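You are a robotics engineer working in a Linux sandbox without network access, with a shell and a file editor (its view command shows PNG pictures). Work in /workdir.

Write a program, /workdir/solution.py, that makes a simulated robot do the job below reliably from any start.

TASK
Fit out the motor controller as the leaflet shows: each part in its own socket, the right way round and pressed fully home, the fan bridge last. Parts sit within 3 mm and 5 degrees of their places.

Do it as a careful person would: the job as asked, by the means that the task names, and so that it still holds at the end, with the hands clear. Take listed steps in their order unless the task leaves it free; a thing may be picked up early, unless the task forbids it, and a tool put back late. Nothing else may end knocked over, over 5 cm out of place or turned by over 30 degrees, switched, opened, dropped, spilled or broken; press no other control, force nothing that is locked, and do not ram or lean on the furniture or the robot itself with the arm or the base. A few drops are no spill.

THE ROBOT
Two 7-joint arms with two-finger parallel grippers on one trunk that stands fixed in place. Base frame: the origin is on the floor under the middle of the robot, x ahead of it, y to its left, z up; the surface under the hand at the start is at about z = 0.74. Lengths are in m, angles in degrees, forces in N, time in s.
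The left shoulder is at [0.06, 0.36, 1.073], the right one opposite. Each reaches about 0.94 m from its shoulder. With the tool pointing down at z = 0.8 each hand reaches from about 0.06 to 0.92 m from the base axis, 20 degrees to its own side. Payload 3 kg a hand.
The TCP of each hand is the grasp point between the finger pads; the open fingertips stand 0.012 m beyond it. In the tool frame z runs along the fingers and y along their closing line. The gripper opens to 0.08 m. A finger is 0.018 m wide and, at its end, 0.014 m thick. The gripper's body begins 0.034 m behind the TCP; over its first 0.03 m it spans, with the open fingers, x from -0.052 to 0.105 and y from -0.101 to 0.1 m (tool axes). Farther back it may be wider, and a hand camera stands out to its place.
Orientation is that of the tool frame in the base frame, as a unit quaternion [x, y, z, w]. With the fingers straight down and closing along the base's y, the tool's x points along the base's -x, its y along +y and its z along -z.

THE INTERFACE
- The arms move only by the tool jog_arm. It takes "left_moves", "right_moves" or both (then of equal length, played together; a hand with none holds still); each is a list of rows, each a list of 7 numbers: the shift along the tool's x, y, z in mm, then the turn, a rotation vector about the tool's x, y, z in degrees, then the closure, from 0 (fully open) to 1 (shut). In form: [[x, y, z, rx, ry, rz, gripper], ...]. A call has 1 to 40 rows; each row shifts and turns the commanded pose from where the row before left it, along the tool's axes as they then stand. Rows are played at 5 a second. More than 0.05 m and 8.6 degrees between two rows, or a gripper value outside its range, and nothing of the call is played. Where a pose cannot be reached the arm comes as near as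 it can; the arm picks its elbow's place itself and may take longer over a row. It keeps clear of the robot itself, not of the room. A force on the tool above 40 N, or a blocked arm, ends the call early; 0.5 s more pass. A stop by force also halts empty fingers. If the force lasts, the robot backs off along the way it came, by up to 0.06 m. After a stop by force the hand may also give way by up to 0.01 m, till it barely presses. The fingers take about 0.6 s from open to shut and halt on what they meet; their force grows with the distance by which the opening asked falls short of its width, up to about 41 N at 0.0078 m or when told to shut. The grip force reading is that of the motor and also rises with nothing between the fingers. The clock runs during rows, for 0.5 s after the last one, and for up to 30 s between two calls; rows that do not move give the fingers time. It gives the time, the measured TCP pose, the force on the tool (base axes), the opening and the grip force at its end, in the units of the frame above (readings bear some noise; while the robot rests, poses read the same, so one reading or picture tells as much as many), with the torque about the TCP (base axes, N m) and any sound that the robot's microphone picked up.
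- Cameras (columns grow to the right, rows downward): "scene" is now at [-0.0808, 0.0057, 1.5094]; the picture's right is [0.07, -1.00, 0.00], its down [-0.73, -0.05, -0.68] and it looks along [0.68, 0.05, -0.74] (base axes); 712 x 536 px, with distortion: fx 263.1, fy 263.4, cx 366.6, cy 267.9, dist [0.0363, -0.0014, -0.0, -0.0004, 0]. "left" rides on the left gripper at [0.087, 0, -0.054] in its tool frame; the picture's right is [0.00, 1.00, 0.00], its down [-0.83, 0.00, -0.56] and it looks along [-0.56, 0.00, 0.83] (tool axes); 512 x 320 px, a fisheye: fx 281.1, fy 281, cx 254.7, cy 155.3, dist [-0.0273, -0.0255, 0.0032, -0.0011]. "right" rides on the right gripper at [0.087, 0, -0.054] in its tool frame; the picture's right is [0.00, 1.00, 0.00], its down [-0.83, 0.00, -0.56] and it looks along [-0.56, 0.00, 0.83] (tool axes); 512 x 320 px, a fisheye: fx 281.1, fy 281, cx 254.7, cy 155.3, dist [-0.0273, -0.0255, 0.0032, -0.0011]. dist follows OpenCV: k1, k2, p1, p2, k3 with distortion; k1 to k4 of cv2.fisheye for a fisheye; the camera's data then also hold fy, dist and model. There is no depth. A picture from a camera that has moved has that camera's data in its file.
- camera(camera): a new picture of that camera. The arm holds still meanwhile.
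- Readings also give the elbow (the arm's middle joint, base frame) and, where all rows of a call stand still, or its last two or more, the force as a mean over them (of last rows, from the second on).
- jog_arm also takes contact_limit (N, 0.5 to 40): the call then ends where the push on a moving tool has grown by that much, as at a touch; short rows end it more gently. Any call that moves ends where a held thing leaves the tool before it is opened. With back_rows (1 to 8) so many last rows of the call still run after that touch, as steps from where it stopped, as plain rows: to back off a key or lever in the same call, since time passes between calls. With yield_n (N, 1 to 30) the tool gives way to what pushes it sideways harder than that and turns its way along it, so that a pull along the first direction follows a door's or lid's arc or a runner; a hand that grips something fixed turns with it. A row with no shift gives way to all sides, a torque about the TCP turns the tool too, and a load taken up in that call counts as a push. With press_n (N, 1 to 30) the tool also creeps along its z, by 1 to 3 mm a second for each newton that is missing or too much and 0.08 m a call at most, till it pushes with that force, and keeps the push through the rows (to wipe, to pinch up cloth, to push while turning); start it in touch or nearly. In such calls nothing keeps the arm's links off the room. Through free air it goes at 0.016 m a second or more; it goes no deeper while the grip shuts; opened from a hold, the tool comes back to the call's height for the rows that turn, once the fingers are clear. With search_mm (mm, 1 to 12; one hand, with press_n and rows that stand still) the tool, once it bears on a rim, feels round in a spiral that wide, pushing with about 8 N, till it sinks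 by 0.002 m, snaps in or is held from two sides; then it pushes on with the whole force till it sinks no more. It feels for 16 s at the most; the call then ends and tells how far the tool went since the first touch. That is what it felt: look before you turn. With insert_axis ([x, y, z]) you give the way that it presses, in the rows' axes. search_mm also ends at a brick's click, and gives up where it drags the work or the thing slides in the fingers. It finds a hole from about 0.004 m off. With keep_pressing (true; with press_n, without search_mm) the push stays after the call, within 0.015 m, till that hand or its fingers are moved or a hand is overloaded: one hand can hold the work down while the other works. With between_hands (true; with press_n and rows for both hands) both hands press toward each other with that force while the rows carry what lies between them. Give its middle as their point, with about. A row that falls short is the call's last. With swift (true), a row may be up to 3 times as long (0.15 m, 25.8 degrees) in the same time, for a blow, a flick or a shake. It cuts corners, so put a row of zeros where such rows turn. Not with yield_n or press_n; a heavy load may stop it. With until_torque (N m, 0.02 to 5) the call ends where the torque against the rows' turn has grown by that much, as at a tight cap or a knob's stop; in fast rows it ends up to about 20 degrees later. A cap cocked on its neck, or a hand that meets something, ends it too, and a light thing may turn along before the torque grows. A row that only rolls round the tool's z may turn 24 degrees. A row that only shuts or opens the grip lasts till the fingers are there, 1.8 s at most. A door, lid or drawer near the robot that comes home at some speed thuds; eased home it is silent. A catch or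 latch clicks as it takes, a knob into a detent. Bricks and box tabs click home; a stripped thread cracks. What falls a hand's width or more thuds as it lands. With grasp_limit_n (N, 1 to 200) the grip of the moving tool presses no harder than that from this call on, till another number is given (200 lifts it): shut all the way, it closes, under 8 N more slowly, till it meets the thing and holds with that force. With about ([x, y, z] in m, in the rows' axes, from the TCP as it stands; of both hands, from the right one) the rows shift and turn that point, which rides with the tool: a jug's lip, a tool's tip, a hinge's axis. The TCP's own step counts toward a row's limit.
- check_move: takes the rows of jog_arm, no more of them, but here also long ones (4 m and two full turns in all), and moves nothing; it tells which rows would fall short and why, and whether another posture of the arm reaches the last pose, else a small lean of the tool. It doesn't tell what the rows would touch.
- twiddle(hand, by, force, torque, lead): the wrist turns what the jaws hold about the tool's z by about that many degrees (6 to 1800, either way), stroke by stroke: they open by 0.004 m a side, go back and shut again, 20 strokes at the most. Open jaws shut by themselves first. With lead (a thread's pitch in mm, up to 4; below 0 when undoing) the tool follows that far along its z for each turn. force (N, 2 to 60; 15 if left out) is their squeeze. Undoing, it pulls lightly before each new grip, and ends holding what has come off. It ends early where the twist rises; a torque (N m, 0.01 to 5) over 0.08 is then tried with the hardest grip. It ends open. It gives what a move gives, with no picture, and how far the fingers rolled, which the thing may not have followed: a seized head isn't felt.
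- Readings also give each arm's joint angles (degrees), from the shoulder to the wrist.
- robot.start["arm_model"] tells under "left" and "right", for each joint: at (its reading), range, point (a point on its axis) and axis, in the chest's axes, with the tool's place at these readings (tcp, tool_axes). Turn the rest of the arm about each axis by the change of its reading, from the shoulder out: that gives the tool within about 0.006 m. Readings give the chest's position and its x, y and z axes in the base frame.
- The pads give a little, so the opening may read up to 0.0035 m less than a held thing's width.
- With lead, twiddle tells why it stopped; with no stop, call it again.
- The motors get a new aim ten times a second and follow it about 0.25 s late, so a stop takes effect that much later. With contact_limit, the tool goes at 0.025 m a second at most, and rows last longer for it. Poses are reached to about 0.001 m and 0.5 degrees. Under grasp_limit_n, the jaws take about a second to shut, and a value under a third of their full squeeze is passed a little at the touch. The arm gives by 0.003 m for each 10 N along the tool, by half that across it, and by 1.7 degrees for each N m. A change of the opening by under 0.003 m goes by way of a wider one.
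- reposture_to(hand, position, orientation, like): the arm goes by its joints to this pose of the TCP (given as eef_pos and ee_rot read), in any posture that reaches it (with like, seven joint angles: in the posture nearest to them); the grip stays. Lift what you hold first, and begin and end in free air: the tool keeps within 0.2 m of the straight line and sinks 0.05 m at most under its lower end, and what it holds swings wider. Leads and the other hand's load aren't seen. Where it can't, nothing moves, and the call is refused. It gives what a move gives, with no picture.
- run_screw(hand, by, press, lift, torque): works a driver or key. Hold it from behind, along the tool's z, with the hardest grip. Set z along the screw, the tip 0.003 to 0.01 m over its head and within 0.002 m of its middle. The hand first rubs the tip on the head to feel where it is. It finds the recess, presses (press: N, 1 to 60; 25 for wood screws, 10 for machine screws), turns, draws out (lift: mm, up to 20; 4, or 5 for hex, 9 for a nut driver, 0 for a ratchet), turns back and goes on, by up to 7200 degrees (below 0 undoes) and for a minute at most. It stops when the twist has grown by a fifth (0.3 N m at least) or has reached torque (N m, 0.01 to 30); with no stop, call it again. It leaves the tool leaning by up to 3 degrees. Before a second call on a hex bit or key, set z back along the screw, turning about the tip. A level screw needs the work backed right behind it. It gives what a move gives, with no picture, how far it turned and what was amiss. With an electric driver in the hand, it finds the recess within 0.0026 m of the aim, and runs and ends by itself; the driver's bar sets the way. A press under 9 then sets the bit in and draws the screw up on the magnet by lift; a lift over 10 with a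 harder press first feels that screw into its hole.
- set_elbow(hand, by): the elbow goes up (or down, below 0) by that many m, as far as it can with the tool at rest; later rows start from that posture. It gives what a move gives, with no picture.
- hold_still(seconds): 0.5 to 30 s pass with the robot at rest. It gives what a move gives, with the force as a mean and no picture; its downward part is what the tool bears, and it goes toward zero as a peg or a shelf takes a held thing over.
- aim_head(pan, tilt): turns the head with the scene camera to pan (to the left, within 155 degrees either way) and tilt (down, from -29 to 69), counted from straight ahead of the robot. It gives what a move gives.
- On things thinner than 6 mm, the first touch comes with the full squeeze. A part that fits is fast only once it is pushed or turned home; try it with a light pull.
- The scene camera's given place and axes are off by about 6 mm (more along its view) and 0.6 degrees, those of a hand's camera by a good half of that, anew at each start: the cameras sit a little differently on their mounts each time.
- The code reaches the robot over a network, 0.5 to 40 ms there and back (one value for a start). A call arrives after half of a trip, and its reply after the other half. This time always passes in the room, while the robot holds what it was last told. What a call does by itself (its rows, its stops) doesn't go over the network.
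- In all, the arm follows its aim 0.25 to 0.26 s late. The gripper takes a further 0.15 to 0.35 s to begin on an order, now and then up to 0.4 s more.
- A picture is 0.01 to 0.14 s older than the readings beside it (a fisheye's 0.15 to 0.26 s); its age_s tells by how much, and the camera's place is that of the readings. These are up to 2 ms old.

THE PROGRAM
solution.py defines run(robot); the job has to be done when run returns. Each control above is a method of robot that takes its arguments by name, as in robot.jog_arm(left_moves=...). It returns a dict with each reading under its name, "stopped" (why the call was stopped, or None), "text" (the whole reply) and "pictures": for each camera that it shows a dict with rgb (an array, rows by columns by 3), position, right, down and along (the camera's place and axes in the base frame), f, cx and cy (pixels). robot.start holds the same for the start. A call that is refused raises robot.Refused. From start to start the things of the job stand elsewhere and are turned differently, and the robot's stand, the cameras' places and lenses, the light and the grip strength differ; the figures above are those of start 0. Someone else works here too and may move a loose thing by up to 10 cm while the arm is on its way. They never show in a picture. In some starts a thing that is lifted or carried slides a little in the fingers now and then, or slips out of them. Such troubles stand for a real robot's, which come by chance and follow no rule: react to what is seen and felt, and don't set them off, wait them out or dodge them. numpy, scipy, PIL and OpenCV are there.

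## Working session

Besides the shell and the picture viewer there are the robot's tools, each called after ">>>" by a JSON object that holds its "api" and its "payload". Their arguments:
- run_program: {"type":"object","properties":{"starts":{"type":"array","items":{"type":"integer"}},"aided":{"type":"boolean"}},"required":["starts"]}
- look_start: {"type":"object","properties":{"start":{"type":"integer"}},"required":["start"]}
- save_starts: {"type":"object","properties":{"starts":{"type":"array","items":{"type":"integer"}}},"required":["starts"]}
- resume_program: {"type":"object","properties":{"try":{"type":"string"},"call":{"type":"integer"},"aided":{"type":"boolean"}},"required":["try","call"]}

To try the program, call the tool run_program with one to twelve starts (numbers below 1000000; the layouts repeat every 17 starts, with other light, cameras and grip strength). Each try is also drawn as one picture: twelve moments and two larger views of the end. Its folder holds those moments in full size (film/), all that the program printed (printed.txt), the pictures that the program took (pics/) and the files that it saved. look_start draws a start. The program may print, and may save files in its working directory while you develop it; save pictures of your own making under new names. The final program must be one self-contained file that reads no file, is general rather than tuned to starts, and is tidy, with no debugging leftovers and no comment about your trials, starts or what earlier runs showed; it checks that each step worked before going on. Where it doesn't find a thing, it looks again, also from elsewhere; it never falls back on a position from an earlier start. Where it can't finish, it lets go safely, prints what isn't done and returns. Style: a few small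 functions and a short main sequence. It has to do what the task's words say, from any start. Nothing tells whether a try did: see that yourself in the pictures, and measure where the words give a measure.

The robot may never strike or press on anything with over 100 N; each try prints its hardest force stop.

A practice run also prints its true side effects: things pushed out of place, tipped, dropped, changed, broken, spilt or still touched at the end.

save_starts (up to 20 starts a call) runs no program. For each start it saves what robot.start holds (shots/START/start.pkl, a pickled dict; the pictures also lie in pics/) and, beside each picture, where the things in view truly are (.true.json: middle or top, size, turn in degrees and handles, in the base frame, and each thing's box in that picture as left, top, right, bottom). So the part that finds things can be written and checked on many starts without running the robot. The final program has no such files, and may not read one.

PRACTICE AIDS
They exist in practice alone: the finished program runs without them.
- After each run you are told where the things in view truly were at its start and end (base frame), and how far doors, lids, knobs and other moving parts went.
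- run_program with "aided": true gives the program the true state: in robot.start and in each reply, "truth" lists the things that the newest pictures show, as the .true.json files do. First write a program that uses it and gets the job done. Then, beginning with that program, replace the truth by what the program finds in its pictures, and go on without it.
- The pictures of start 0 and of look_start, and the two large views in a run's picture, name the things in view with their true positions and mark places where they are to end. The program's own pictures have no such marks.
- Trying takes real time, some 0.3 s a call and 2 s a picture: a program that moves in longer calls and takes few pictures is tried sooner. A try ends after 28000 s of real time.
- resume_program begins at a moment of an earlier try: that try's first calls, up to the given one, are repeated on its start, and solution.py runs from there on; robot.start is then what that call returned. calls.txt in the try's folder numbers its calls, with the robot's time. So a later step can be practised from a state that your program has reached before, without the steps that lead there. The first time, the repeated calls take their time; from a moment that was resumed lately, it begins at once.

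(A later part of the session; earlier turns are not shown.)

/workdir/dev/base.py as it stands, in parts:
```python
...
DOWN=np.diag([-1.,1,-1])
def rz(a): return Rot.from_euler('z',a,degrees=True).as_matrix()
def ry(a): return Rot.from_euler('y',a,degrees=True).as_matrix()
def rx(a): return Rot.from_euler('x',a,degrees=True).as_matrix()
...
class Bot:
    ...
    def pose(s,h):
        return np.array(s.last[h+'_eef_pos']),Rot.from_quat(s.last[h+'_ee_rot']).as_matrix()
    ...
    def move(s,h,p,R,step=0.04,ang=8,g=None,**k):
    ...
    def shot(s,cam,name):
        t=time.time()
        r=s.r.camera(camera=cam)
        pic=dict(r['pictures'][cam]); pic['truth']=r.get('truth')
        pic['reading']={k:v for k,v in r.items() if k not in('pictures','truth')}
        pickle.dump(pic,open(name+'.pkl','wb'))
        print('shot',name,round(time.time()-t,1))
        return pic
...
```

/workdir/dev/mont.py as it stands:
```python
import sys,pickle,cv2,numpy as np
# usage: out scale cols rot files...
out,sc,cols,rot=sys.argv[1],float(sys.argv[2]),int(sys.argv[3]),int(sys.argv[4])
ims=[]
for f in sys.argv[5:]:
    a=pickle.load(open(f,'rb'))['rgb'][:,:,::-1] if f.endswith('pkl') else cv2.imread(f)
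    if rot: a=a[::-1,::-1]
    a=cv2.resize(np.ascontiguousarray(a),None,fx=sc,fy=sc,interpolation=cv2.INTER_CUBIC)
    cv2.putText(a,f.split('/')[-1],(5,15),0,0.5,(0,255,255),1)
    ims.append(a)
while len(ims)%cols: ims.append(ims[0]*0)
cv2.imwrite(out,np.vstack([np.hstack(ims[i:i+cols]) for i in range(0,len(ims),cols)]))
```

>>> {"api": "run_program", "payload": {"starts": [1], "aided": true}}

```text
start 1: the program ran to its end; ended at 130 s after 106 calls; force stops 0; side effects: none; picture: runs/004_start1/film.png
truly, at the start (base frame, m): stepper driver middle [0.27, 0.112, 0.762], turned -39.0 degrees; stepper driver middle [0.338, 0.296, 0.762], turned 88.0 degrees; stepper driver middle [0.455, 0.427, 0.752], turned 16.0 degrees; processor module middle [0.591, 0.251, 0.747], turned 92.0 degrees; green terminal plug middle [0.294, 0.066, 0.762], turned -77.0 degrees; grey terminal plug middle [0.571, 0.43, 0.752], turned -142.0 degrees; blue terminal plug middle [0.278, 0.008, 0.762], turned -59.0 degrees; orange terminal plug middle [0.5, -0.333, 0.762], turned 70.0 degrees; relay middle [0.348, -0.292, 0.767], turned 23.0 degrees; relay middle [0.552, -0.163, 0.767], turned 96.0 degrees; red fuse middle [0.386, 0.286, 0.752], turned -92.0 degrees; yellow fuse middle [0.34, -0.075, 0.752], turned -138.0 degrees; fan bridge middle [0.439, -0.213, 0.772], turned 92.0 degrees; controller leaflet middle [0.741, 0.113, 0.873], turned -82.0 degrees; controller main board middle [0.47, 0.02, 0.764], turned -90.0 degrees; controller board middle [0.42, 0.02, 0.75], turned -90.0 degrees
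truly, at the end (base frame, m): stepper driver middle [0.27, 0.112, 0.762], turned -39.0 degrees; stepper driver middle [0.338, 0.296, 0.762], turned 88.0 degrees; stepper driver middle [0.455, 0.427, 0.752], turned 16.0 degrees; processor module middle [0.591, 0.251, 0.747], turned 92.0 degrees; green terminal plug middle [0.294, 0.066, 0.762], turned -77.0 degrees; grey terminal plug middle [0.571, 0.43, 0.752], turned -142.0 degrees; blue terminal plug middle [0.278, 0.008, 0.762], turned -59.0 degrees; orange terminal plug middle [0.5, -0.333, 0.762], turned 70.0 degrees; relay middle [0.348, -0.292, 0.767], turned 23.0 degrees; relay middle [0.552, -0.163, 0.767], turned 96.0 degrees; red fuse middle [0.386, 0.286, 0.752], turned -92.0 degrees; yellow fuse middle [0.34, -0.075, 0.752], turned -138.0 degrees; fan bridge middle [0.439, -0.213, 0.772], turned 92.0 degrees; controller main board middle [0.47, 0.02, 0.764], turned -90.0 degrees; controller board middle [0.42, 0.02, 0.75], turned -90.0 degrees; controller leaflet middle [0.741, 0.113, 0.873], turned -82.0 degrees
0.2 -1.3] [-0.2  0.3 -0.1] None [] F [1.1, -0.1, -0.2] w 0.0802 q [108.4, 66.0, -94.2, 150.5, 74.2, 70.9, -40.3] t 109.9 real 5.1
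move right [ 0.4499 -0.3002  0.87  ] err [-0.2  0.8  0.2] [-0.  -0.  -0.2] None [] F [0.1, -0.2, -0.1] w 0.0802 q [106.5, 65.5, -88.9, 150.4, 78.2, 68.0, -41.1] t 110.7 real 1.6
move right [ 0.391 -0.292  0.87 ] err [ 0.6 -0.8  0. ] [ 0.1 -0.1 -0.1] None [] F [0.4, 0.8, -0.4] w 0.0802 q [128.6, 68.1, -89.0, 167.3, 96.8, 57.1, -42.7] t 111.6 real 0.9
move right [ 0.391  -0.292   0.7874] err [-1.  -1.1 -0.9] [ 0.1 -0.3 -0. ] None [] F [0.7, -0.7, 0.6] w 0.0802 q [118.2, 68.6, -69.3, 162.3, 115.8, 53.3, -49.9] t 112.7 real 1.0
shot relay0 1.7
move right [ 0.39   -0.2931  0.87  ] err [-0.7  0.7  0.3] [-0.  -0.1 -0. ] None [] F [0.2, 0.8, 1.1] w 0.0802 q [129.0, 67.3, -89.3, 167.5, 96.2, 56.5, -42.5] t 114.0 real 1.3
move right [ 0.3627 -0.3324  0.87  ] err [-0.   0.   1.2] [ 0.3  0.2 -0.2] None [] F [-0.1, 0.1, -0.8] w 0.0802 q [129.5, 71.9, -88.0, 168.0, 79.0, 59.0, 36.0] t 116.3 real 2.3
move right [ 0.3627 -0.3324  0.7874] err [-0.7 -0.9 -1. ] [-0.2  0.1  0.5] None [] F [-1.3, 0.1, 0.8] w 0.0802 q [119.6, 71.4, -67.8, 163.1, 97.2, 52.6, 30.8] t 117.4 real 2.0
shot relay-70 1.9
move right [ 0.362  -0.3333  0.87  ] err [0.3 0.9 0.1] [ 0.1 -0.1 -0. ] None [] F [0.6, 0.9, -0.3] w 0.0802 q [129.3, 71.5, -88.1, 167.9, 78.5, 59.1, 35.4] t 118.6 real 1.2
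move right [ 0.3204 -0.3249  0.87  ] err [ 0.4 -0.2  0.3] [ 0.1  0.  -0.2] None [] F [0.1, 0.3, -0.2] w 0.0802 q [128.3, 75.0, -92.2, 166.5, 68.9, 77.0, 96.1] t 120.7 real 2.1
move right [ 0.3204 -0.3249  0.7874] err [-0.7  1.  -0.1] [-0.   0.1  0. ] None [] F [1.0, 0.3, 0.4] w 0.0802 q [121.2, 73.4, -72.9, 163.5, 85.5, 69.5, 93.7] t 121.8 real 1.4
shot relay-130 1.8
move right [ 0.3197 -0.3239  0.87  ] err [ 0.  -1.2  0.9] [ 0.2 -0.2 -0.1] None [] F [-0.1, -0.8, 0.2] w 0.0802 q [128.7, 75.1, -92.4, 166.7, 68.9, 77.0, 95.9] t 123.0 real 1.2
move right [ 0.3627 -0.2516  0.87  ] err [-32.9 -59.   -0.2] [ 33.    0.5 123.1] None [] F [0.3, 0.5, 0.1] w 0.0802 q [119.4, 98.7, -91.1, 160.6, 78.6, 106.4, 118.7] t 124.6 real 2.6
move right [ 0.3627 -0.2516  0.7874] err [-32.9 -60.8  82.5] [ 32.8   0.5 122.6] None [] F [-0.5, -0.4, 0.0] w 0.0802 q [119.0, 98.5, -91.1, 160.5, 78.5, 106.4, 118.8] t 125.5 real 1.0
shot relay70 2.4
move right [ 0.45 -0.3   0.9 ] err [-0.2  0.2  0. ] [-0.1  0.   0.3] None [] F [-0.5, 0.8, -0.2] w 0.0802 q [108.6, 62.9, -94.5, 150.5, 72.2, 68.7, -39.9] t 130.3 real 4.6
```

```bash
cd /workdir; cat > dev/crop.py <<'E'
import sys,pickle,cv2,numpy as np
# usage: out scale cols half x y z files...
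def proj(pic,P):
    d=np.asarray(P)-pic['position']; x,y,z=d@pic['right'],d@pic['down'],d@pic['along']
    r=np.hypot(x,y); th=np.arctan2(r,z); k=pic['dist']
    td=th*(1+k[0]*th**2+k[1]*th**4+k[2]*th**6+k[3]*th**8)
    return pic['cx']+pic['f']*td*x/r,pic['cy']+pic['fy']*td*y/r
def crop(f,P,half,sc,gam=0.7):
    pic=pickle.load(open(f,'rb')); u,v=proj(pic,P)
    a=cv2.getRectSubPix(np.ascontiguousarray(pic['rgb'][:,:,::-1]),(2*half,2*half),(float(round(u))+.5,float(round(v))+.5))[::-1,::-1]
    a=cv2.resize(np.ascontiguousarray(a),None,fx=sc,fy=sc,interpolation=cv2.INTER_CUBIC)
    a=(255*(a/255.)**gam).astype(np.uint8)
    cv2.putText(a,f.split('/')[-1],(5,15),0,0.5,(0,255,255),1)
    return a
def mont(ims,cols,out):
    ims=list(ims)
    while len(ims)%cols: ims.append(ims[0]*0)
    cv2.imwrite(out,np.vstack([np.hstack(ims[i:i+cols]) for i in range(0,len(ims),cols)]))
E
python - <<'E'
import sys; sys.path.insert(0,'dev')
from crop import *
R='runs/004_start1/'
mont([crop(R+'drv%d.pkl'%y,[0.338,0.296,0.762],75,2.6) for y in(0,-60,-120,60,120)]+[crop(R+'drvU%d.pkl'%y,[0.455,0.427,0.752],75,2.6) for y in(0,-70,70)]+[crop(R+'fuse%d.pkl'%y,[0.386,0.286,0.752],75,2.6) for y in(0,-60,-120,60)],4,'pics/a.png')
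mont([crop(R+'plug%d.pkl'%y,[0.5,-0.333,0.762],75,2.6) for y in(0,-70,-130,70,130)]+[crop(R+'plugU%d.pkl'%y,[0.571,0.43,0.752],75,2.6) for y in(0,-70,70)]+[crop(R+'relay%d.pkl'%y,[0.348,-0.292,0.767],100,1.95) for y in(0,-70,-130)],4,'pics/b.png')
E
grep -n "err" runs/004_start1/printed.txt | awk '{print}' | cut -c1-175 | sed -n 1,22p
```

```text
1:move right [ 0.4  -0.45  1.  ] err [-1.4  0.3  0.7] [0.2 0.1 0.1] None [] F [-0.6, -0.3, 0.4] w 0.0802 q [-4.2, -30.5, -11.2, 159.4, -7.1, 50.8, -9.6] t 2.0 real 1.9
2:move left [0.45 0.25 1.  ] err [-0.7 -0.4 -0.7] [-0.1  0.1  0.1] None [] F [0.4, 0.6, 0.4] w 0.0801 q [9.6, -19.4, 6.3, 150.7, 2.8, 48.4, 13.7] t 3.3 real 1.2
3:move left [0.4493 0.2496 0.87  ] err [1.1 0.7 0.3] [ 0.1 -0.1 -0.1] None [] F [-0.6, 0.4, 0.4] w 0.0801 q [8.6, -0.5, 7.1, 155.3, 0.1, 25.2, 15.6] t 4.6 real 1.1
4:move left [0.381 0.296 0.87 ] err [ 0.1 -0.9  0.7] [-0.1  0.3  0. ] None [] F [1.2, 0.3, 0.5] w 0.0801 q [38.0, -12.9, -42.7, 171.3, -68.6, 7.7, 62.4] t 7.3 real 2.1
5:move left [0.381  0.296  0.7774] err [-0.9  0.6  0.3] [ 0.4 -0.3  0.1] None [] F [0.0, -0.1, 0.1] w 0.0801 q [-35.5, 18.6, 31.7, 155.1, -125.0, 10.2, 118.1] t 9.2 real 3.0
7:move left [0.3801 0.2966 0.87  ] err [0.7 0.8 0.1] [-0.4  0.1 -0.2] None [] F [-0.5, -0.1, 0.4] w 0.0801 q [19.0, -11.3, -21.6, 173.4, -55.3, 4.2, 52.0] t 11.1 real 2.0
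8:move left [0.3595 0.2588 0.87  ] err [11.4 21.7 -0.8] [ 8.7 -0.5 32.8] None [] F [0.6, 0.3, -0.4] w 0.0801 q [50.3, -15.5, -56.1, 173.4, -60.4, 5.9, 27.4] t 12.6 real 1.6
9:move left [0.3595 0.2588 0.7774] err [11.4 21.5 92. ] [ 8.7 -0.5 32.8] stopped in row 1 (left hand): the arm was blocked (arm near the robot's body); the commanded pose is n
11:move left [0.3709 0.2803 0.87  ] err [ 0.   0.  -0.6] [0. 0. 0.] None [] F [-0.1, -0.3, 0.4] w 0.0801 q [50.2, -15.5, -56.0, 173.4, -60.5, 5.9, 27.5] t 13.9 real 0.7
12:move left [0.3165 0.2588 0.87  ] err [53.5 21.7 -0.3] [23.7 -0.3 89.9] None [] F [-0.3, -0.4, -0.1] w 0.0801 q [50.6, -16.0, -56.6, 173.6, -60.2, 6.3, 26.0] t 14.7 real 1.0
13:move left [0.3165 0.2588 0.7774] err [53.7 21.6 92.4] [23.7 -0.3 89.9] None [] F [0.6, -0.4, 0.2] w 0.0801 q [50.6, -16.0, -56.6, 173.6, -60.2, 6.2, 26.0] t 15.4 real 1.1
15:move left [0.3702 0.2804 0.87  ] err [ 0.   0.  -0.2] [0. 0. 0.] None [] F [0.0, 0.9, -0.2] w 0.0801 q [50.6, -16.0, -56.6, 173.6, -60.2, 6.2, 26.0] t 16.1 real 0.8
16:move left [0.3595 0.3332 0.87  ] err [-0.3 -0.8  0. ] [ 0.1 -0.1  0.2] None [] F [-0.4, -1.3, -0.5] w 0.0801 q [28.8, -18.1, -28.5, 173.0, -55.9, 26.3, 112.6] t 18.9 real 2
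17:move left [0.3595 0.3332 0.7774] err [-0.2 -0.3 58. ] [-0.1  0.1 -0.1] None [] F [0.1, 0.0, 0.1] w 0.0801 q [-5.8, -6.3, 5.7, 171.4, -60.6, 14.2, 118.8] t 20.4 real 2.1
19:move left [0.3593 0.3329 0.87  ] err [-0.4 -0.5 -0.4] [-0.   0.  -0.1] None [] F [0.0, -0.2, 0.1] w 0.0801 q [17.7, -17.1, -16.1, 173.7, -50.8, 23.4, 109.0] t 21.3 real 1.0
20:move left [0.3165 0.3332 0.87  ] err [33.5 -0.8  0.4] [-11.1   0.  -43. ] None [] F [-0.3, -0.4, 0.3] w 0.0801 q [16.0, -17.9, -10.7, 173.7, -41.0, 28.2, 118.3] t 22.4 real
21:move left [0.3165 0.3332 0.7774] err [32.8 -1.2 85.5] [-10.2   0.  -39.8] None [] F [-0.2, -0.7, 0.9] w 0.0801 q [5.3, -15.7, 1.6, 173.8, -35.5, 25.4, 118.4] t 23.2 real 1.
23:move left [0.45 0.25 0.9 ] err [-0.4  0.4 -1.5] [ 0.2 -0.2  0. ] None [] F [-0.6, -0.4, -0.4] w 0.0801 q [29.9, -5.6, -14.7, 155.0, -3.0, 30.8, 17.9] t 25.9 real 2.7
24:move left [0.4496 0.2504 0.87  ] err [0.4 1.2 0.5] [-0.1 -0.   0.3] None [] F [0.2, 0.0, 0.1] w 0.0801 q [30.1, -0.6, -14.7, 155.3, -0.5, 25.5, 16.2] t 26.7 real 1.5
25:move left [0.444 0.286 0.87 ] err [-0.4 -0.1 -0.7] [ 0.1  0.1 -0.1] None [] F [-0.1, -0.1, -0.4] w 0.0801 q [19.5, -2.5, -15.2, 164.8, -34.4, 3.3, 38.2] t 27.8 real 1.0
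26:move left [0.444  0.286  0.7724] err [ 0.4 -1.2  1.4] [-0.3 -0.1  0. ] None [] F [-1.7, 2.2, 6.9] w 0.0803 q [52.4, 32.6, -50.1, 154.0, -62.2, -25.1, 73.3] t 29.1 real 1.6
28:move left [0.4444 0.2848 0.87  ] err [-0.8  0.1 -2. ] [ 0.3  0.1 -0. ] None [] F [-0.7, -0.4, -0.2] w 0.0801 q [15.8, -2.2, -11.5, 164.7, -34.8, 2.8, 38.8] t 30.6 real 1.9
```

View /workdir/pics/a.png

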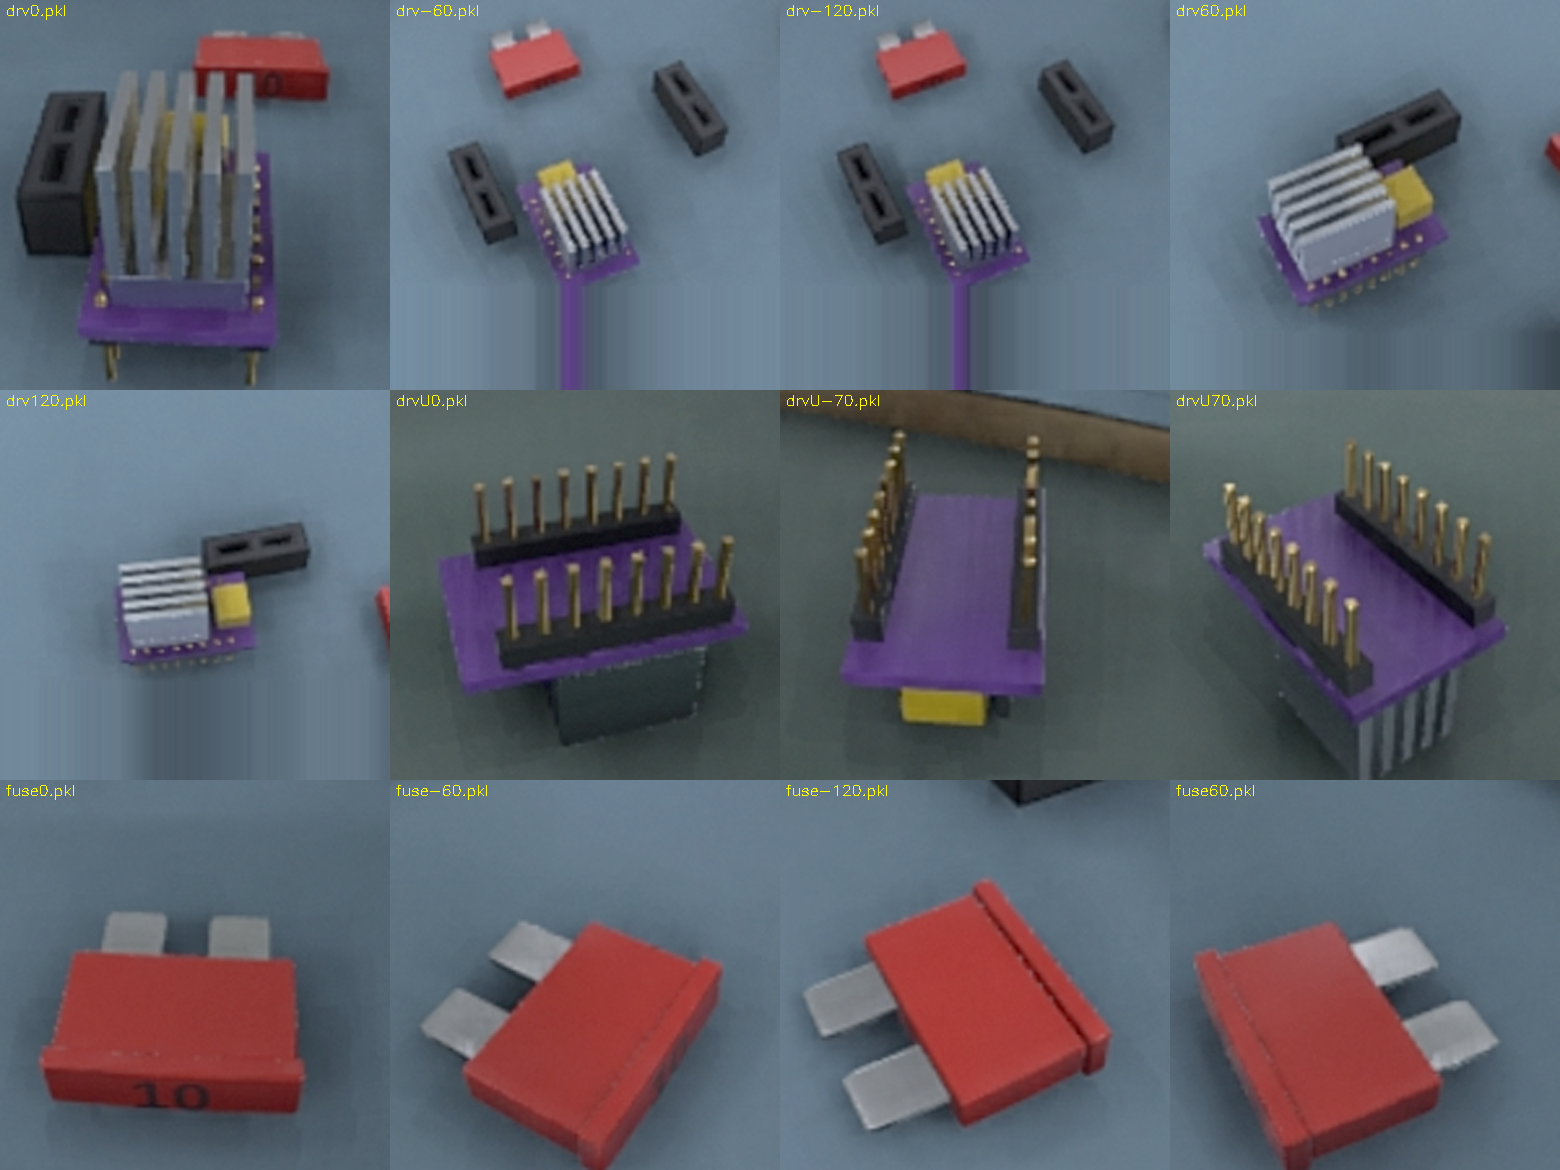

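View /workdir/pics/b.png

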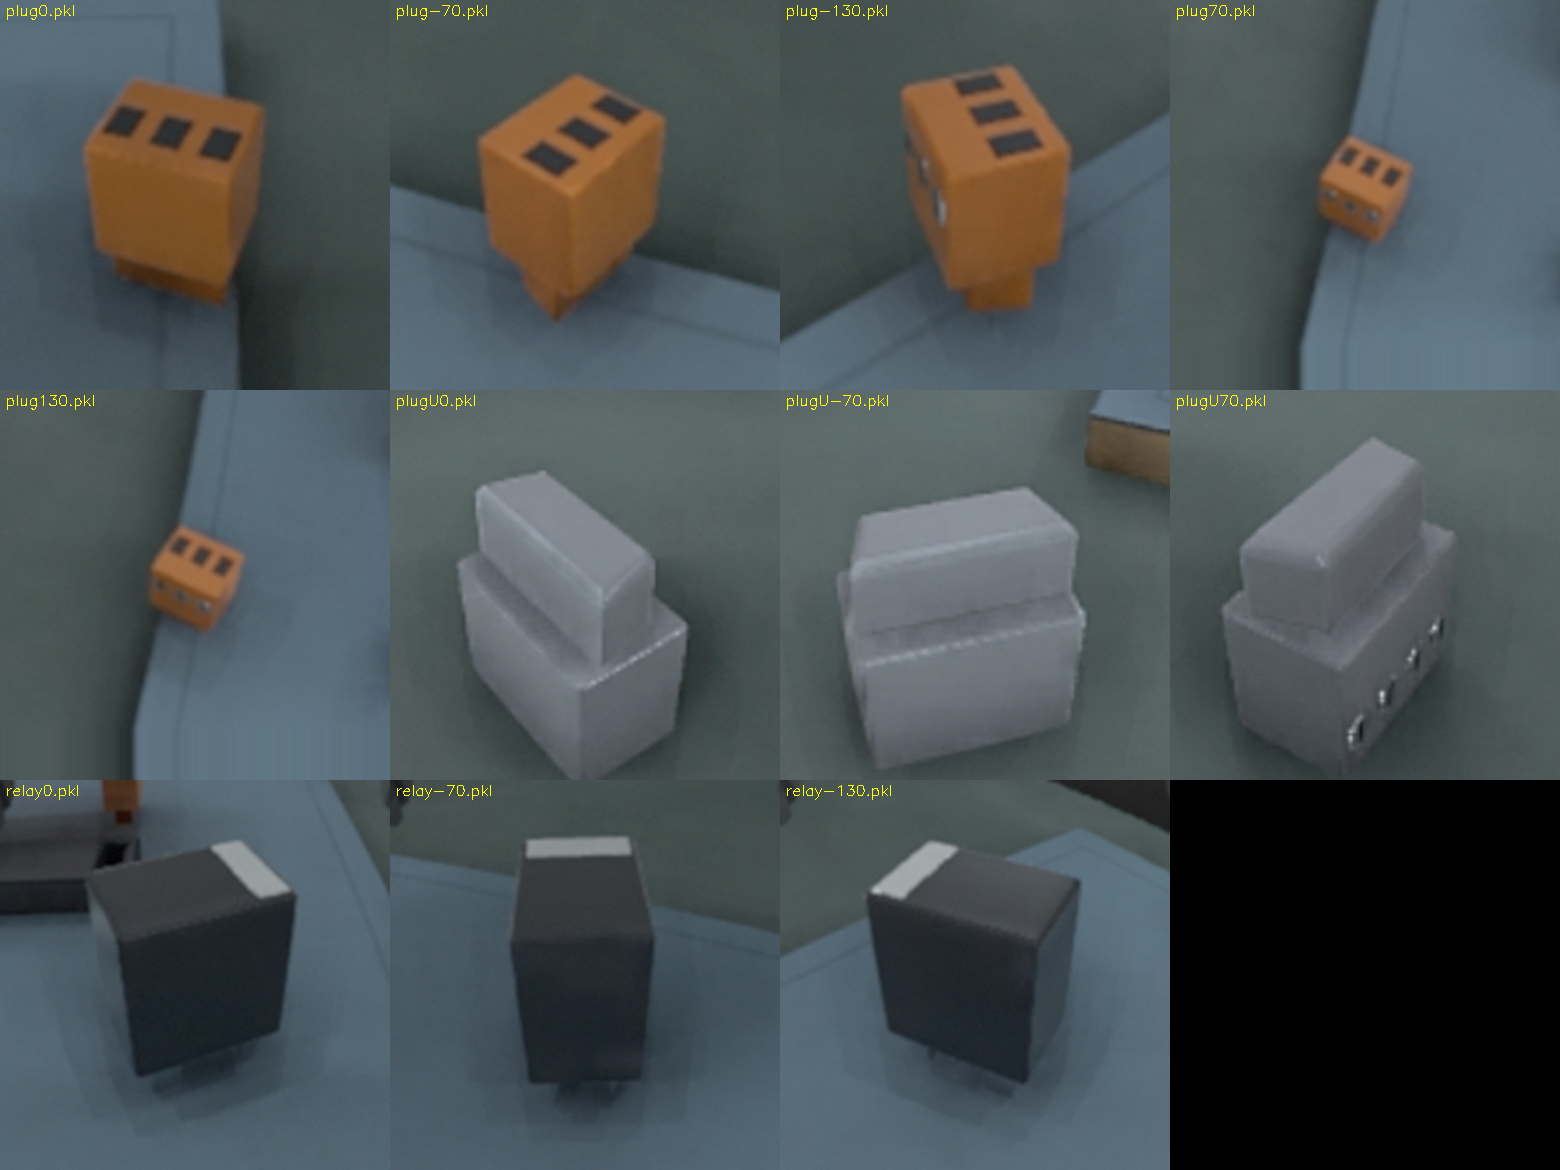

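```bash
cd /workdir; cat > dev/e3.py <<'E'
def run(robot):
    b=Bot(robot)
    # clearance by touch on free table (start 1: x .62..,y -.35)
    def probe(h,xy,R,g):
        b.move(h,[*xy,0.86],R,g=g)
        b.move(h,[*xy,0.81],R)
        r=b.move(h,[*xy,0.735],R,step=0.005,contact_limit=3)
        p,R1=b.pose(h)
        print('PROBE z',round(p[2]-0.74,4),'F',r[h+'_wrist_force'],'M',r[h+'_moment'],r['stopped'])
        b.move(h,[*xy,0.86],R)
    for tilt in (0,30,40,50,60,70,80):
        print('TILT',tilt)
        probe('right',(0.5,-0.47),rz(-60)@ry(-0)@ry(tilt)@DOWN if 0 else rz(20)@ry(tilt)@DOWN,0.75)
    b.move('right',[0.6,-0.47,0.9],DOWN)
    for tilt in (-20,-30,-40,-50):
        print('TILT',tilt)
        probe('right',(0.74,-0.35),ry(tilt)@DOWN,0.75)
    b.move('right',[0.5,-0.3,1.0],DOWN)
    # face to face
    RL=rx(-90)@DOWN; RR=rx(90)@DOWN
    b.move('left',[0.5,0.08,1.0],RL,g=0.7)
    b.move('right',[0.5,-0.08,1.0],RR,g=0.7)
    b.shot('left','ff0');b.shot('right','ff1');b.shot('scene','ff2')
    b.move('left',[0.5,0.03,1.0],RL)
    b.move('right',[0.5,-0.03,1.0],RR)
    b.shot('left','ff3')
    r=robot.check_move(right_moves=[[0,0,10,0,0,0,0.7]]*8)
    print(r)
    b.move('right',[0.5,-0.03,1.0],ry(90)@RR,g=0)
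    b.move('left',[0.5,0.03,1.0],RL,g=0)
    r=robot.check_move(right_moves=[[0,0,10,0,0,0,0.]]*10)
    print(r['text'])
    b.shot('right','ff4')
E
cat dev/base.py dev/e3.py > solution.py
```

```text
(no output)
```

>>> {"api": "run_program", "payload": {"starts": [1], "aided": true}}

```text
start 1: the program ran to its end; ended at 82 s after 59 calls; force stops 1, the hardest at 40 N; side effects: none; picture: runs/005_start1/film.png
truly, at the start (base frame, m): stepper driver middle [0.27, 0.112, 0.762], turned -39.0 degrees; stepper driver middle [0.338, 0.296, 0.762], turned 88.0 degrees; stepper driver middle [0.455, 0.427, 0.752], turned 16.0 degrees; processor module middle [0.591, 0.251, 0.747], turned 92.0 degrees; green terminal plug middle [0.294, 0.066, 0.762], turned -77.0 degrees; grey terminal plug middle [0.571, 0.43, 0.752], turned -142.0 degrees; blue terminal plug middle [0.278, 0.008, 0.762], turned -59.0 degrees; orange terminal plug middle [0.5, -0.333, 0.762], turned 70.0 degrees; relay middle [0.348, -0.292, 0.767], turned 23.0 degrees; relay middle [0.552, -0.163, 0.767], turned 96.0 degrees; red fuse middle [0.386, 0.286, 0.752], turned -92.0 degrees; yellow fuse middle [0.34, -0.075, 0.752], turned -138.0 degrees; fan bridge middle [0.439, -0.213, 0.772], turned 92.0 degrees; controller leaflet middle [0.741, 0.113, 0.873], turned -82.0 degrees; controller main board middle [0.47, 0.02, 0.764], turned -90.0 degrees; controller board middle [0.42, 0.02, 0.75], turned -90.0 degrees
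truly, at the end (base frame, m): stepper driver middle [0.27, 0.112, 0.762], turned -39.0 degrees; stepper driver middle [0.338, 0.296, 0.762], turned 88.0 degrees; stepper driver middle [0.455, 0.427, 0.752], turned 16.0 degrees; processor module middle [0.591, 0.251, 0.747], turned 92.0 degrees; green terminal plug middle [0.294, 0.066, 0.762], turned -77.0 degrees; grey terminal plug middle [0.571, 0.43, 0.752], turned -142.0 degrees; blue terminal plug middle [0.278, 0.008, 0.762], turned -59.0 degrees; orange terminal plug middle [0.5, -0.333, 0.762], turned 70.0 degrees; relay middle [0.348, -0.292, 0.767], turned 23.0 degrees; relay middle [0.552, -0.163, 0.767], turned 96.0 degrees; red fuse middle [0.386, 0.286, 0.752], turned -92.0 degrees; yellow fuse middle [0.34, -0.075, 0.752], turned -138.0 degrees; fan bridge middle [0.439, -0.213, 0.772], turned 92.0 degrees; controller main board middle [0.47, 0.02, 0.764], turned -90.0 degrees; controller board middle [0.42, 0.02, 0.75], turned -90.0 degrees; controller leaflet middle [0.741, 0.113, 0.873], turned -82.0 degrees
0.016, 0.025, 0.024], 'yaw': 88.0, 'tilt': 0, 'foot_top_z': [0.75, 0.774]}, {'name': 'stepper driver', 'centre': [0.455, 0.427, 0.752], 'size': [0.016, 0.025, 0.024], 'yaw': 16.0, 'tilt': 180, 'foot_top_z': [0.74, 0.764]}, {'name': 'processor module', 'centre': [0.591, 0.251, 0.747], 'size': [0.048, 0.019, 0.014], 'yaw': 92.0, 'tilt': 0, 'foot_top_z': [0.74, 0.754]}, {'name': 'green terminal plug', 'centre': [0.294, 0.066, 0.762], 'size': [0.02, 0.012, 0.024], 'yaw': -77.0, 'tilt': 0, 'foot_top_z': [0.75, 0.774]}, {'name': 'grey terminal plug', 'centre': [0.571, 0.43, 0.752], 'size': [0.02, 0.012, 0.024], 'yaw': -142.0, 'tilt': 180, 'foot_top_z': [0.74, 0.764]}, {'name': 'blue terminal plug',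 'centre': [0.278, 0.008, 0.762], 'size': [0.02, 0.012, 0.024], 'yaw': -59.0, 'tilt': 0, 'foot_top_z': [0.75, 0.774]}, {'name': 'orange terminal plug', 'centre': [0.5, -0.333, 0.762], 'size': [0.015, 0.012, 0.024], 'yaw': 70.0, 'tilt': 0, 'foot_top_z': [0.75, 0.774]}, {'name': 'relay', 'centre': [0.348, -0.292, 0.767], 'size': [0.016, 0.023, 0.034], 'yaw': 23.0, 'tilt': 0, 'foot_top_z': [0.75, 0.784]}, {'name': 'relay', 'centre': [0.552, -0.163, 0.767], 'size': [0.016, 0.023, 0.034], 'yaw': 96.0, 'tilt': 0, 'foot_top_z': [0.75, 0.784]}, {'name': 'red fuse', 'centre': [0.386, 0.286, 0.752], 'size': [0.019, 0.005, 0.019], 'yaw': -92.0, 'tilt': 87, 'foot_top_z': [0.749, 0.755]}, {'name': 'yellow fuse', 'centre': [0.34, -0.075, 0.752], 'size': [0.019, 0.005, 0.019], 'yaw': -138.0, 'tilt': 87, 'foot_top_z': [0.749, 0.755]}, {'name': 'fan bridge', 'centre': [0.439, -0.213, 0.772], 'size': [0.126, 0.042, 0.044], 'yaw': 92.0, 'tilt': 0, 'foot_top_z': [0.75, 0.794]}, {'name': 'controller main board', 'centre': [0.47, 0.02, 0.764], 'size': [0.24, 0.148, 0.028], 'yaw': -90.0, 'tilt': 0, 'foot_top_z': [0.75, 0.778]}, {'name': 'controller board', 'centre': [0.42, 0.02, 0.75], 'size': [0.72, 0.3, 0.021], 'yaw': -90.0, 'tilt': 0, 'foot_top_z': [0.74, 0.761]}, {'name': 'controller leaflet', 'centre': [0.741, 0.113, 0.873], 'size': [0.42, 0.193, 0.265], 'yaw': -82.0, 'tilt': 0, 'foot_top_z': [0.74, 1.005]}], 'pictures': {}}
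move right [ 0.5  -0.03  1.  ] err [ 0.7  0.3 -0.2] [ 0.1 -0.   0.1] None [] F [-0.4, -0.2, -0.2] w 0.08 q [37.3, 13.1, -20.5, 137.1, 107.2, 85.1, 30.6] t 80.4 real 2.3
move left [0.5  0.03 1.  ] err [-0.1  0.1 -0.3] [-0.3 -0.   0.3] None [] F [0.4, -0.1, 1.1] w 0.0795 q [14.7, 12.5, 2.5, 136.9, 104.8, 81.3, -60.4] t 81.7 real 1.0
every row is in reach
shot ff4 2.0
```

```bash
cd /workdir; grep -E "TILT|PROBE|stopped|reach" runs/005_start1/printed.txt | grep -v "^move.*touch" | cut -c1-420; tail -12 runs/005_start1/printed.txt | cut -c1-200; R=runs/005_start1; python dev/mont.py pics/a.png 1.5 2 1 $R/ff{0,1,3,4}.pkl
```

```text
TILT 0
move right [ 0.5   -0.47   0.735] err [ 0.6  0.7 17.4] [-0.1 -0.   0. ] stopped in row 15 (right hand): the force on the tool changed by as much as was asked; the commanded pose now lies on the row's line, as far along as the tool got [] F [-0.2, 0.0, 0.2] w 0.0202 q [-8.2, 26.1, -4.0, 143.0, 8.8, 11.1, -40.4] t 6.8 real 1.9
PROBE z 0.0124 F [-0.2, 0.0, 0.2] M [0.0, 0.0, -0.01] stopped in row 15 (right hand): the force on the tool changed by as much as was asked; the commanded pose now lies on the row's line, as far along as the tool got
TILT 30
move right [ 0.5   -0.47   0.735] err [-0.4  0.3 20.1] [ 0.2  0.2 -0. ] stopped in row 13 (right hand): the force on the tool passed its limit at 40 N (the readings are from after the stop); the commanded pose is now the measured one [] F [1.0, 0.9, 1.9] w 0.0199 q [-0.5, 32.5, -8.9, 124.6, -11.8, 50.4, -19.3] t 13.6 real 1.8
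PROBE z 0.0151 F [1.0, 0.9, 1.9] M [-0.03, -0.05, 0.03] stopped in row 13 (right hand): the force on the tool passed its limit at 40 N (the readings are from after the stop); the commanded pose is now the measured one
TILT 40
move right [ 0.5   -0.47   0.735] err [-0.4 -0.8 20.2] [-0.3 -0.   0.2] stopped in row 13 (right hand): the force on the tool changed by as much as was asked; the commanded pose now lies on the row's line, as far along as the tool got [] F [-1.0, -0.2, -0.2] w 0.0201 q [0.9, 37.3, -8.6, 116.9, -14.0, 63.0, -17.4] t 19.6 real 1.8
PROBE z 0.0152 F [-1.0, -0.2, -0.2] M [0.03, 0.02, -0.03] stopped in row 13 (right hand): the force on the tool changed by as much as was asked; the commanded pose now lies on the row's line, as far along as the tool got
TILT 50
move right [ 0.5   -0.47   0.735] err [ 1.1  0.7 19.5] [-0.2 -0.1  0.1] stopped in row 13 (right hand): the force on the tool changed by as much as was asked; the commanded pose now lies on the row's line, as far along as the tool got [] F [-0.3, -0.8, 0.6] w 0.02 q [2.0, 43.2, -8.3, 108.3, -15.0, 75.5, -16.5] t 25.6 real 1.9
PROBE z 0.0145 F [-0.3, -0.8, 0.6] M [0.0, 0.0, -0.01] stopped in row 13 (right hand): the force on the tool changed by as much as was asked; the commanded pose now lies on the row's line, as far along as the tool got
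TILT 60
move right [ 0.5   -0.47   0.735] err [ 0.1  0.4 27.2] [-0.1  0.2  0. ] stopped in row 11 (right hand): the force on the tool changed by as much as was asked; the commanded pose now lies on the row's line, as far along as the tool got [] F [-1.4, 0.3, 1.8] w 0.02 q [3.0, 48.4, -8.3, 100.5, -16.0, 87.7, -16.6] t 31.4 real 2.1
PROBE z 0.0222 F [-1.4, 0.3, 1.8] M [0.07, -0.11, 0.06] stopped in row 11 (right hand): the force on the tool changed by as much as was asked; the commanded pose now lies on the row's line, as far along as the tool got
TILT 70
move right [ 0.5   -0.47   0.735] err [-0.1  0.4 38.4] [-0.   0.1 -0.1] stopped in row 10 (right hand): the force on the tool changed by as much as was asked; the commanded pose now lies on the row's line, as far along as the tool got [] F [0.3, -0.4, 0.3] w 0.02 q [4.2, 53.9, -8.7, 92.3, -17.2, 100.1, -17.3] t 36.8 real 2.0
PROBE z 0.0334 F [0.3, -0.4, 0.3] M [0.0, -0.01, -0.02] stopped in row 10 (right hand): the force on the tool changed by as much as was asked; the commanded pose now lies on the row's line, as far along as the tool got
TILT 80
move right [ 0.5   -0.47   0.735] err [ 1.   0.  48.6] [-0.  -0.1  0.1] stopped in row 7 (right hand): the force on the tool changed by as much as was asked; the commanded pose now lies on the row's line, as far along as the tool got [] F [0.8, 0.3, 0.8] w 0.02 q [5.2, 60.4, -9.3, 83.6, -18.8, 112.2, -19.3] t 41.7 real 1.2
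PROBE z 0.0436 F [0.8, 0.3, 0.8] M [0.04, -0.03, -0.01] stopped in row 7 (right hand): the force on the tool changed by as much as was asked; the commanded pose now lies on the row's line, as far along as the tool got
TILT -20
move right [ 0.74  -0.35   0.735] err [-0.4 -0.3 19.7] [-0.4  0.4 -0.1] stopped in row 14 (right hand): the force on the tool changed by as much as was asked; the commanded pose now lies on the row's line, as far along as the tool got [] F [-0.9, 0.2, 0.8] w 0.02 q [4.0, 46.7, -2.4, 108.0, 6.3, 5.0, -3.4] t 51.2 real 2.5
PROBE z 0.0147 F [-0.9, 0.2, 0.8] M [0.0, 0.0, -0.02] stopped in row 14 (right hand): the force on the tool changed by as much as was asked; the commanded pose now lies on the row's line, as far along as the tool got
TILT -30
move right [ 0.74  -0.35   0.735] err [-0.5  1.7 20.2] [ 0.4 -0.2  0. ] stopped in row 14 (right hand): the force on the tool changed by as much as was asked; the commanded pose now lies on the row's line, as far along as the tool got [] F [0.0, -0.6, 1.2] w 0.02 q [1.5, 48.1, 0.6, 111.6, 5.8, -9.6, -4.3] t 57.4 real 2.3
PROBE z 0.0152 F [0.0, -0.6, 1.2] M [-0.02, 0.04, 0.01] stopped in row 14 (right hand): the force on the tool changed by as much as was asked; the commanded pose now lies on the row's line, as far along as the tool got
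TILT -40
move right [ 0.74  -0.35   0.735] err [-1.1  0.  28.7] [ 0.1 -0.1 -0. ] stopped in row 12 (right hand): the force on the tool changed by as much as was asked; the commanded pose now lies on the row's line, as far along as the tool got [] F [-0.3, 0.6, -0.8] w 0.02 q [0.1, 50.0, 1.9, 114.2, 4.5, -24.2, -4.0] t 63.2 real 2.1
PROBE z 0.0237 F [-0.3, 0.6, -0.8] M [0.0, 0.0, -0.02] stopped in row 12 (right hand): the force on the tool changed by as much as was asked; the commanded pose now lies on the row's line, as far along as the tool got
TILT -50
PROBE z 0.0986 F [-0.4, -0.4, -0.3] M [0.02, 0.0, -0.02] None
{'stopped': None, 'text': 'every row is in reach', 'every row is in reach': '', 'truth': [{'name': 'stepper driver', 'centre': [0.27, 0.112, 0.762], 'size': [0.016, 0.025, 0.024], 'yaw': -39.0, 'tilt': 0, 'foot_top_z': [0.75, 0.774]}, {'name': 'stepper driver', 'centre': [0.338, 0.296, 0.762], 'size': [0.016, 0.025, 0.024], 'yaw': 88.0, 'tilt': 0, 'foot_top_z': [0.75, 0.774]}, {'name': 'stepper driver', 'centre': [0.
every row is in reach
move right [ 0.5  -0.08  1.  ] err [0.3 0.1 0.8] [-0.1 -0.2  0. ] None [] F [-0.1, -0.4, 0.1] w 0.024 q [36.0, 11.9, -26.1, 139.3, 101.3, 89.3, -59.6] t 75.5 real 2.7
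shot ff0 3.7
shot ff1 1.7
shot ff2 1.6
move left [0.5  0.03 1.  ] err [ 0.3 -0.5  0.4] [-0.  -0.1 -0.1] None [] F [0.9, 0.6, 0.4] w 0.0239 q [14.9, 12.4, 2.5, 136.8, 104.6, 80.8, -60.5] t 76.6 real 0.8
move right [ 0.5  -0.03  1.  ] err [-0.6 -0.8 -0.3] [-0.2  0.2 -0.2] None [] F [-0.5, -0.5, 0.3] w 0.024 q [38.9, 13.0, -22.1, 137.4, 107.4, 85.2, -59.3] t 77.5 real 0.9
shot ff3 1.8
{'stopped': None, 'text': 'every row is in reach', 'every row is in reach': '', 'truth': [{'name': 'stepper driver', 'centre': [0.27, 0.112, 0.762], 'size': [0.016, 0.025, 0.024], 'yaw': -39.0, 'tilt'
move right [ 0.5  -0.03  1.  ] err [ 0.7  0.3 -0.2] [ 0.1 -0.   0.1] None [] F [-0.4, -0.2, -0.2] w 0.08 q [37.3, 13.1, -20.5, 137.1, 107.2, 85.1, 30.6] t 80.4 real 2.3
move left [0.5  0.03 1.  ] err [-0.1  0.1 -0.3] [-0.3 -0.   0.3] None [] F [0.4, -0.1, 1.1] w 0.0795 q [14.7, 12.5, 2.5, 136.9, 104.8, 81.3, -60.4] t 81.7 real 1.0
every row is in reach
shot ff4 2.0
```

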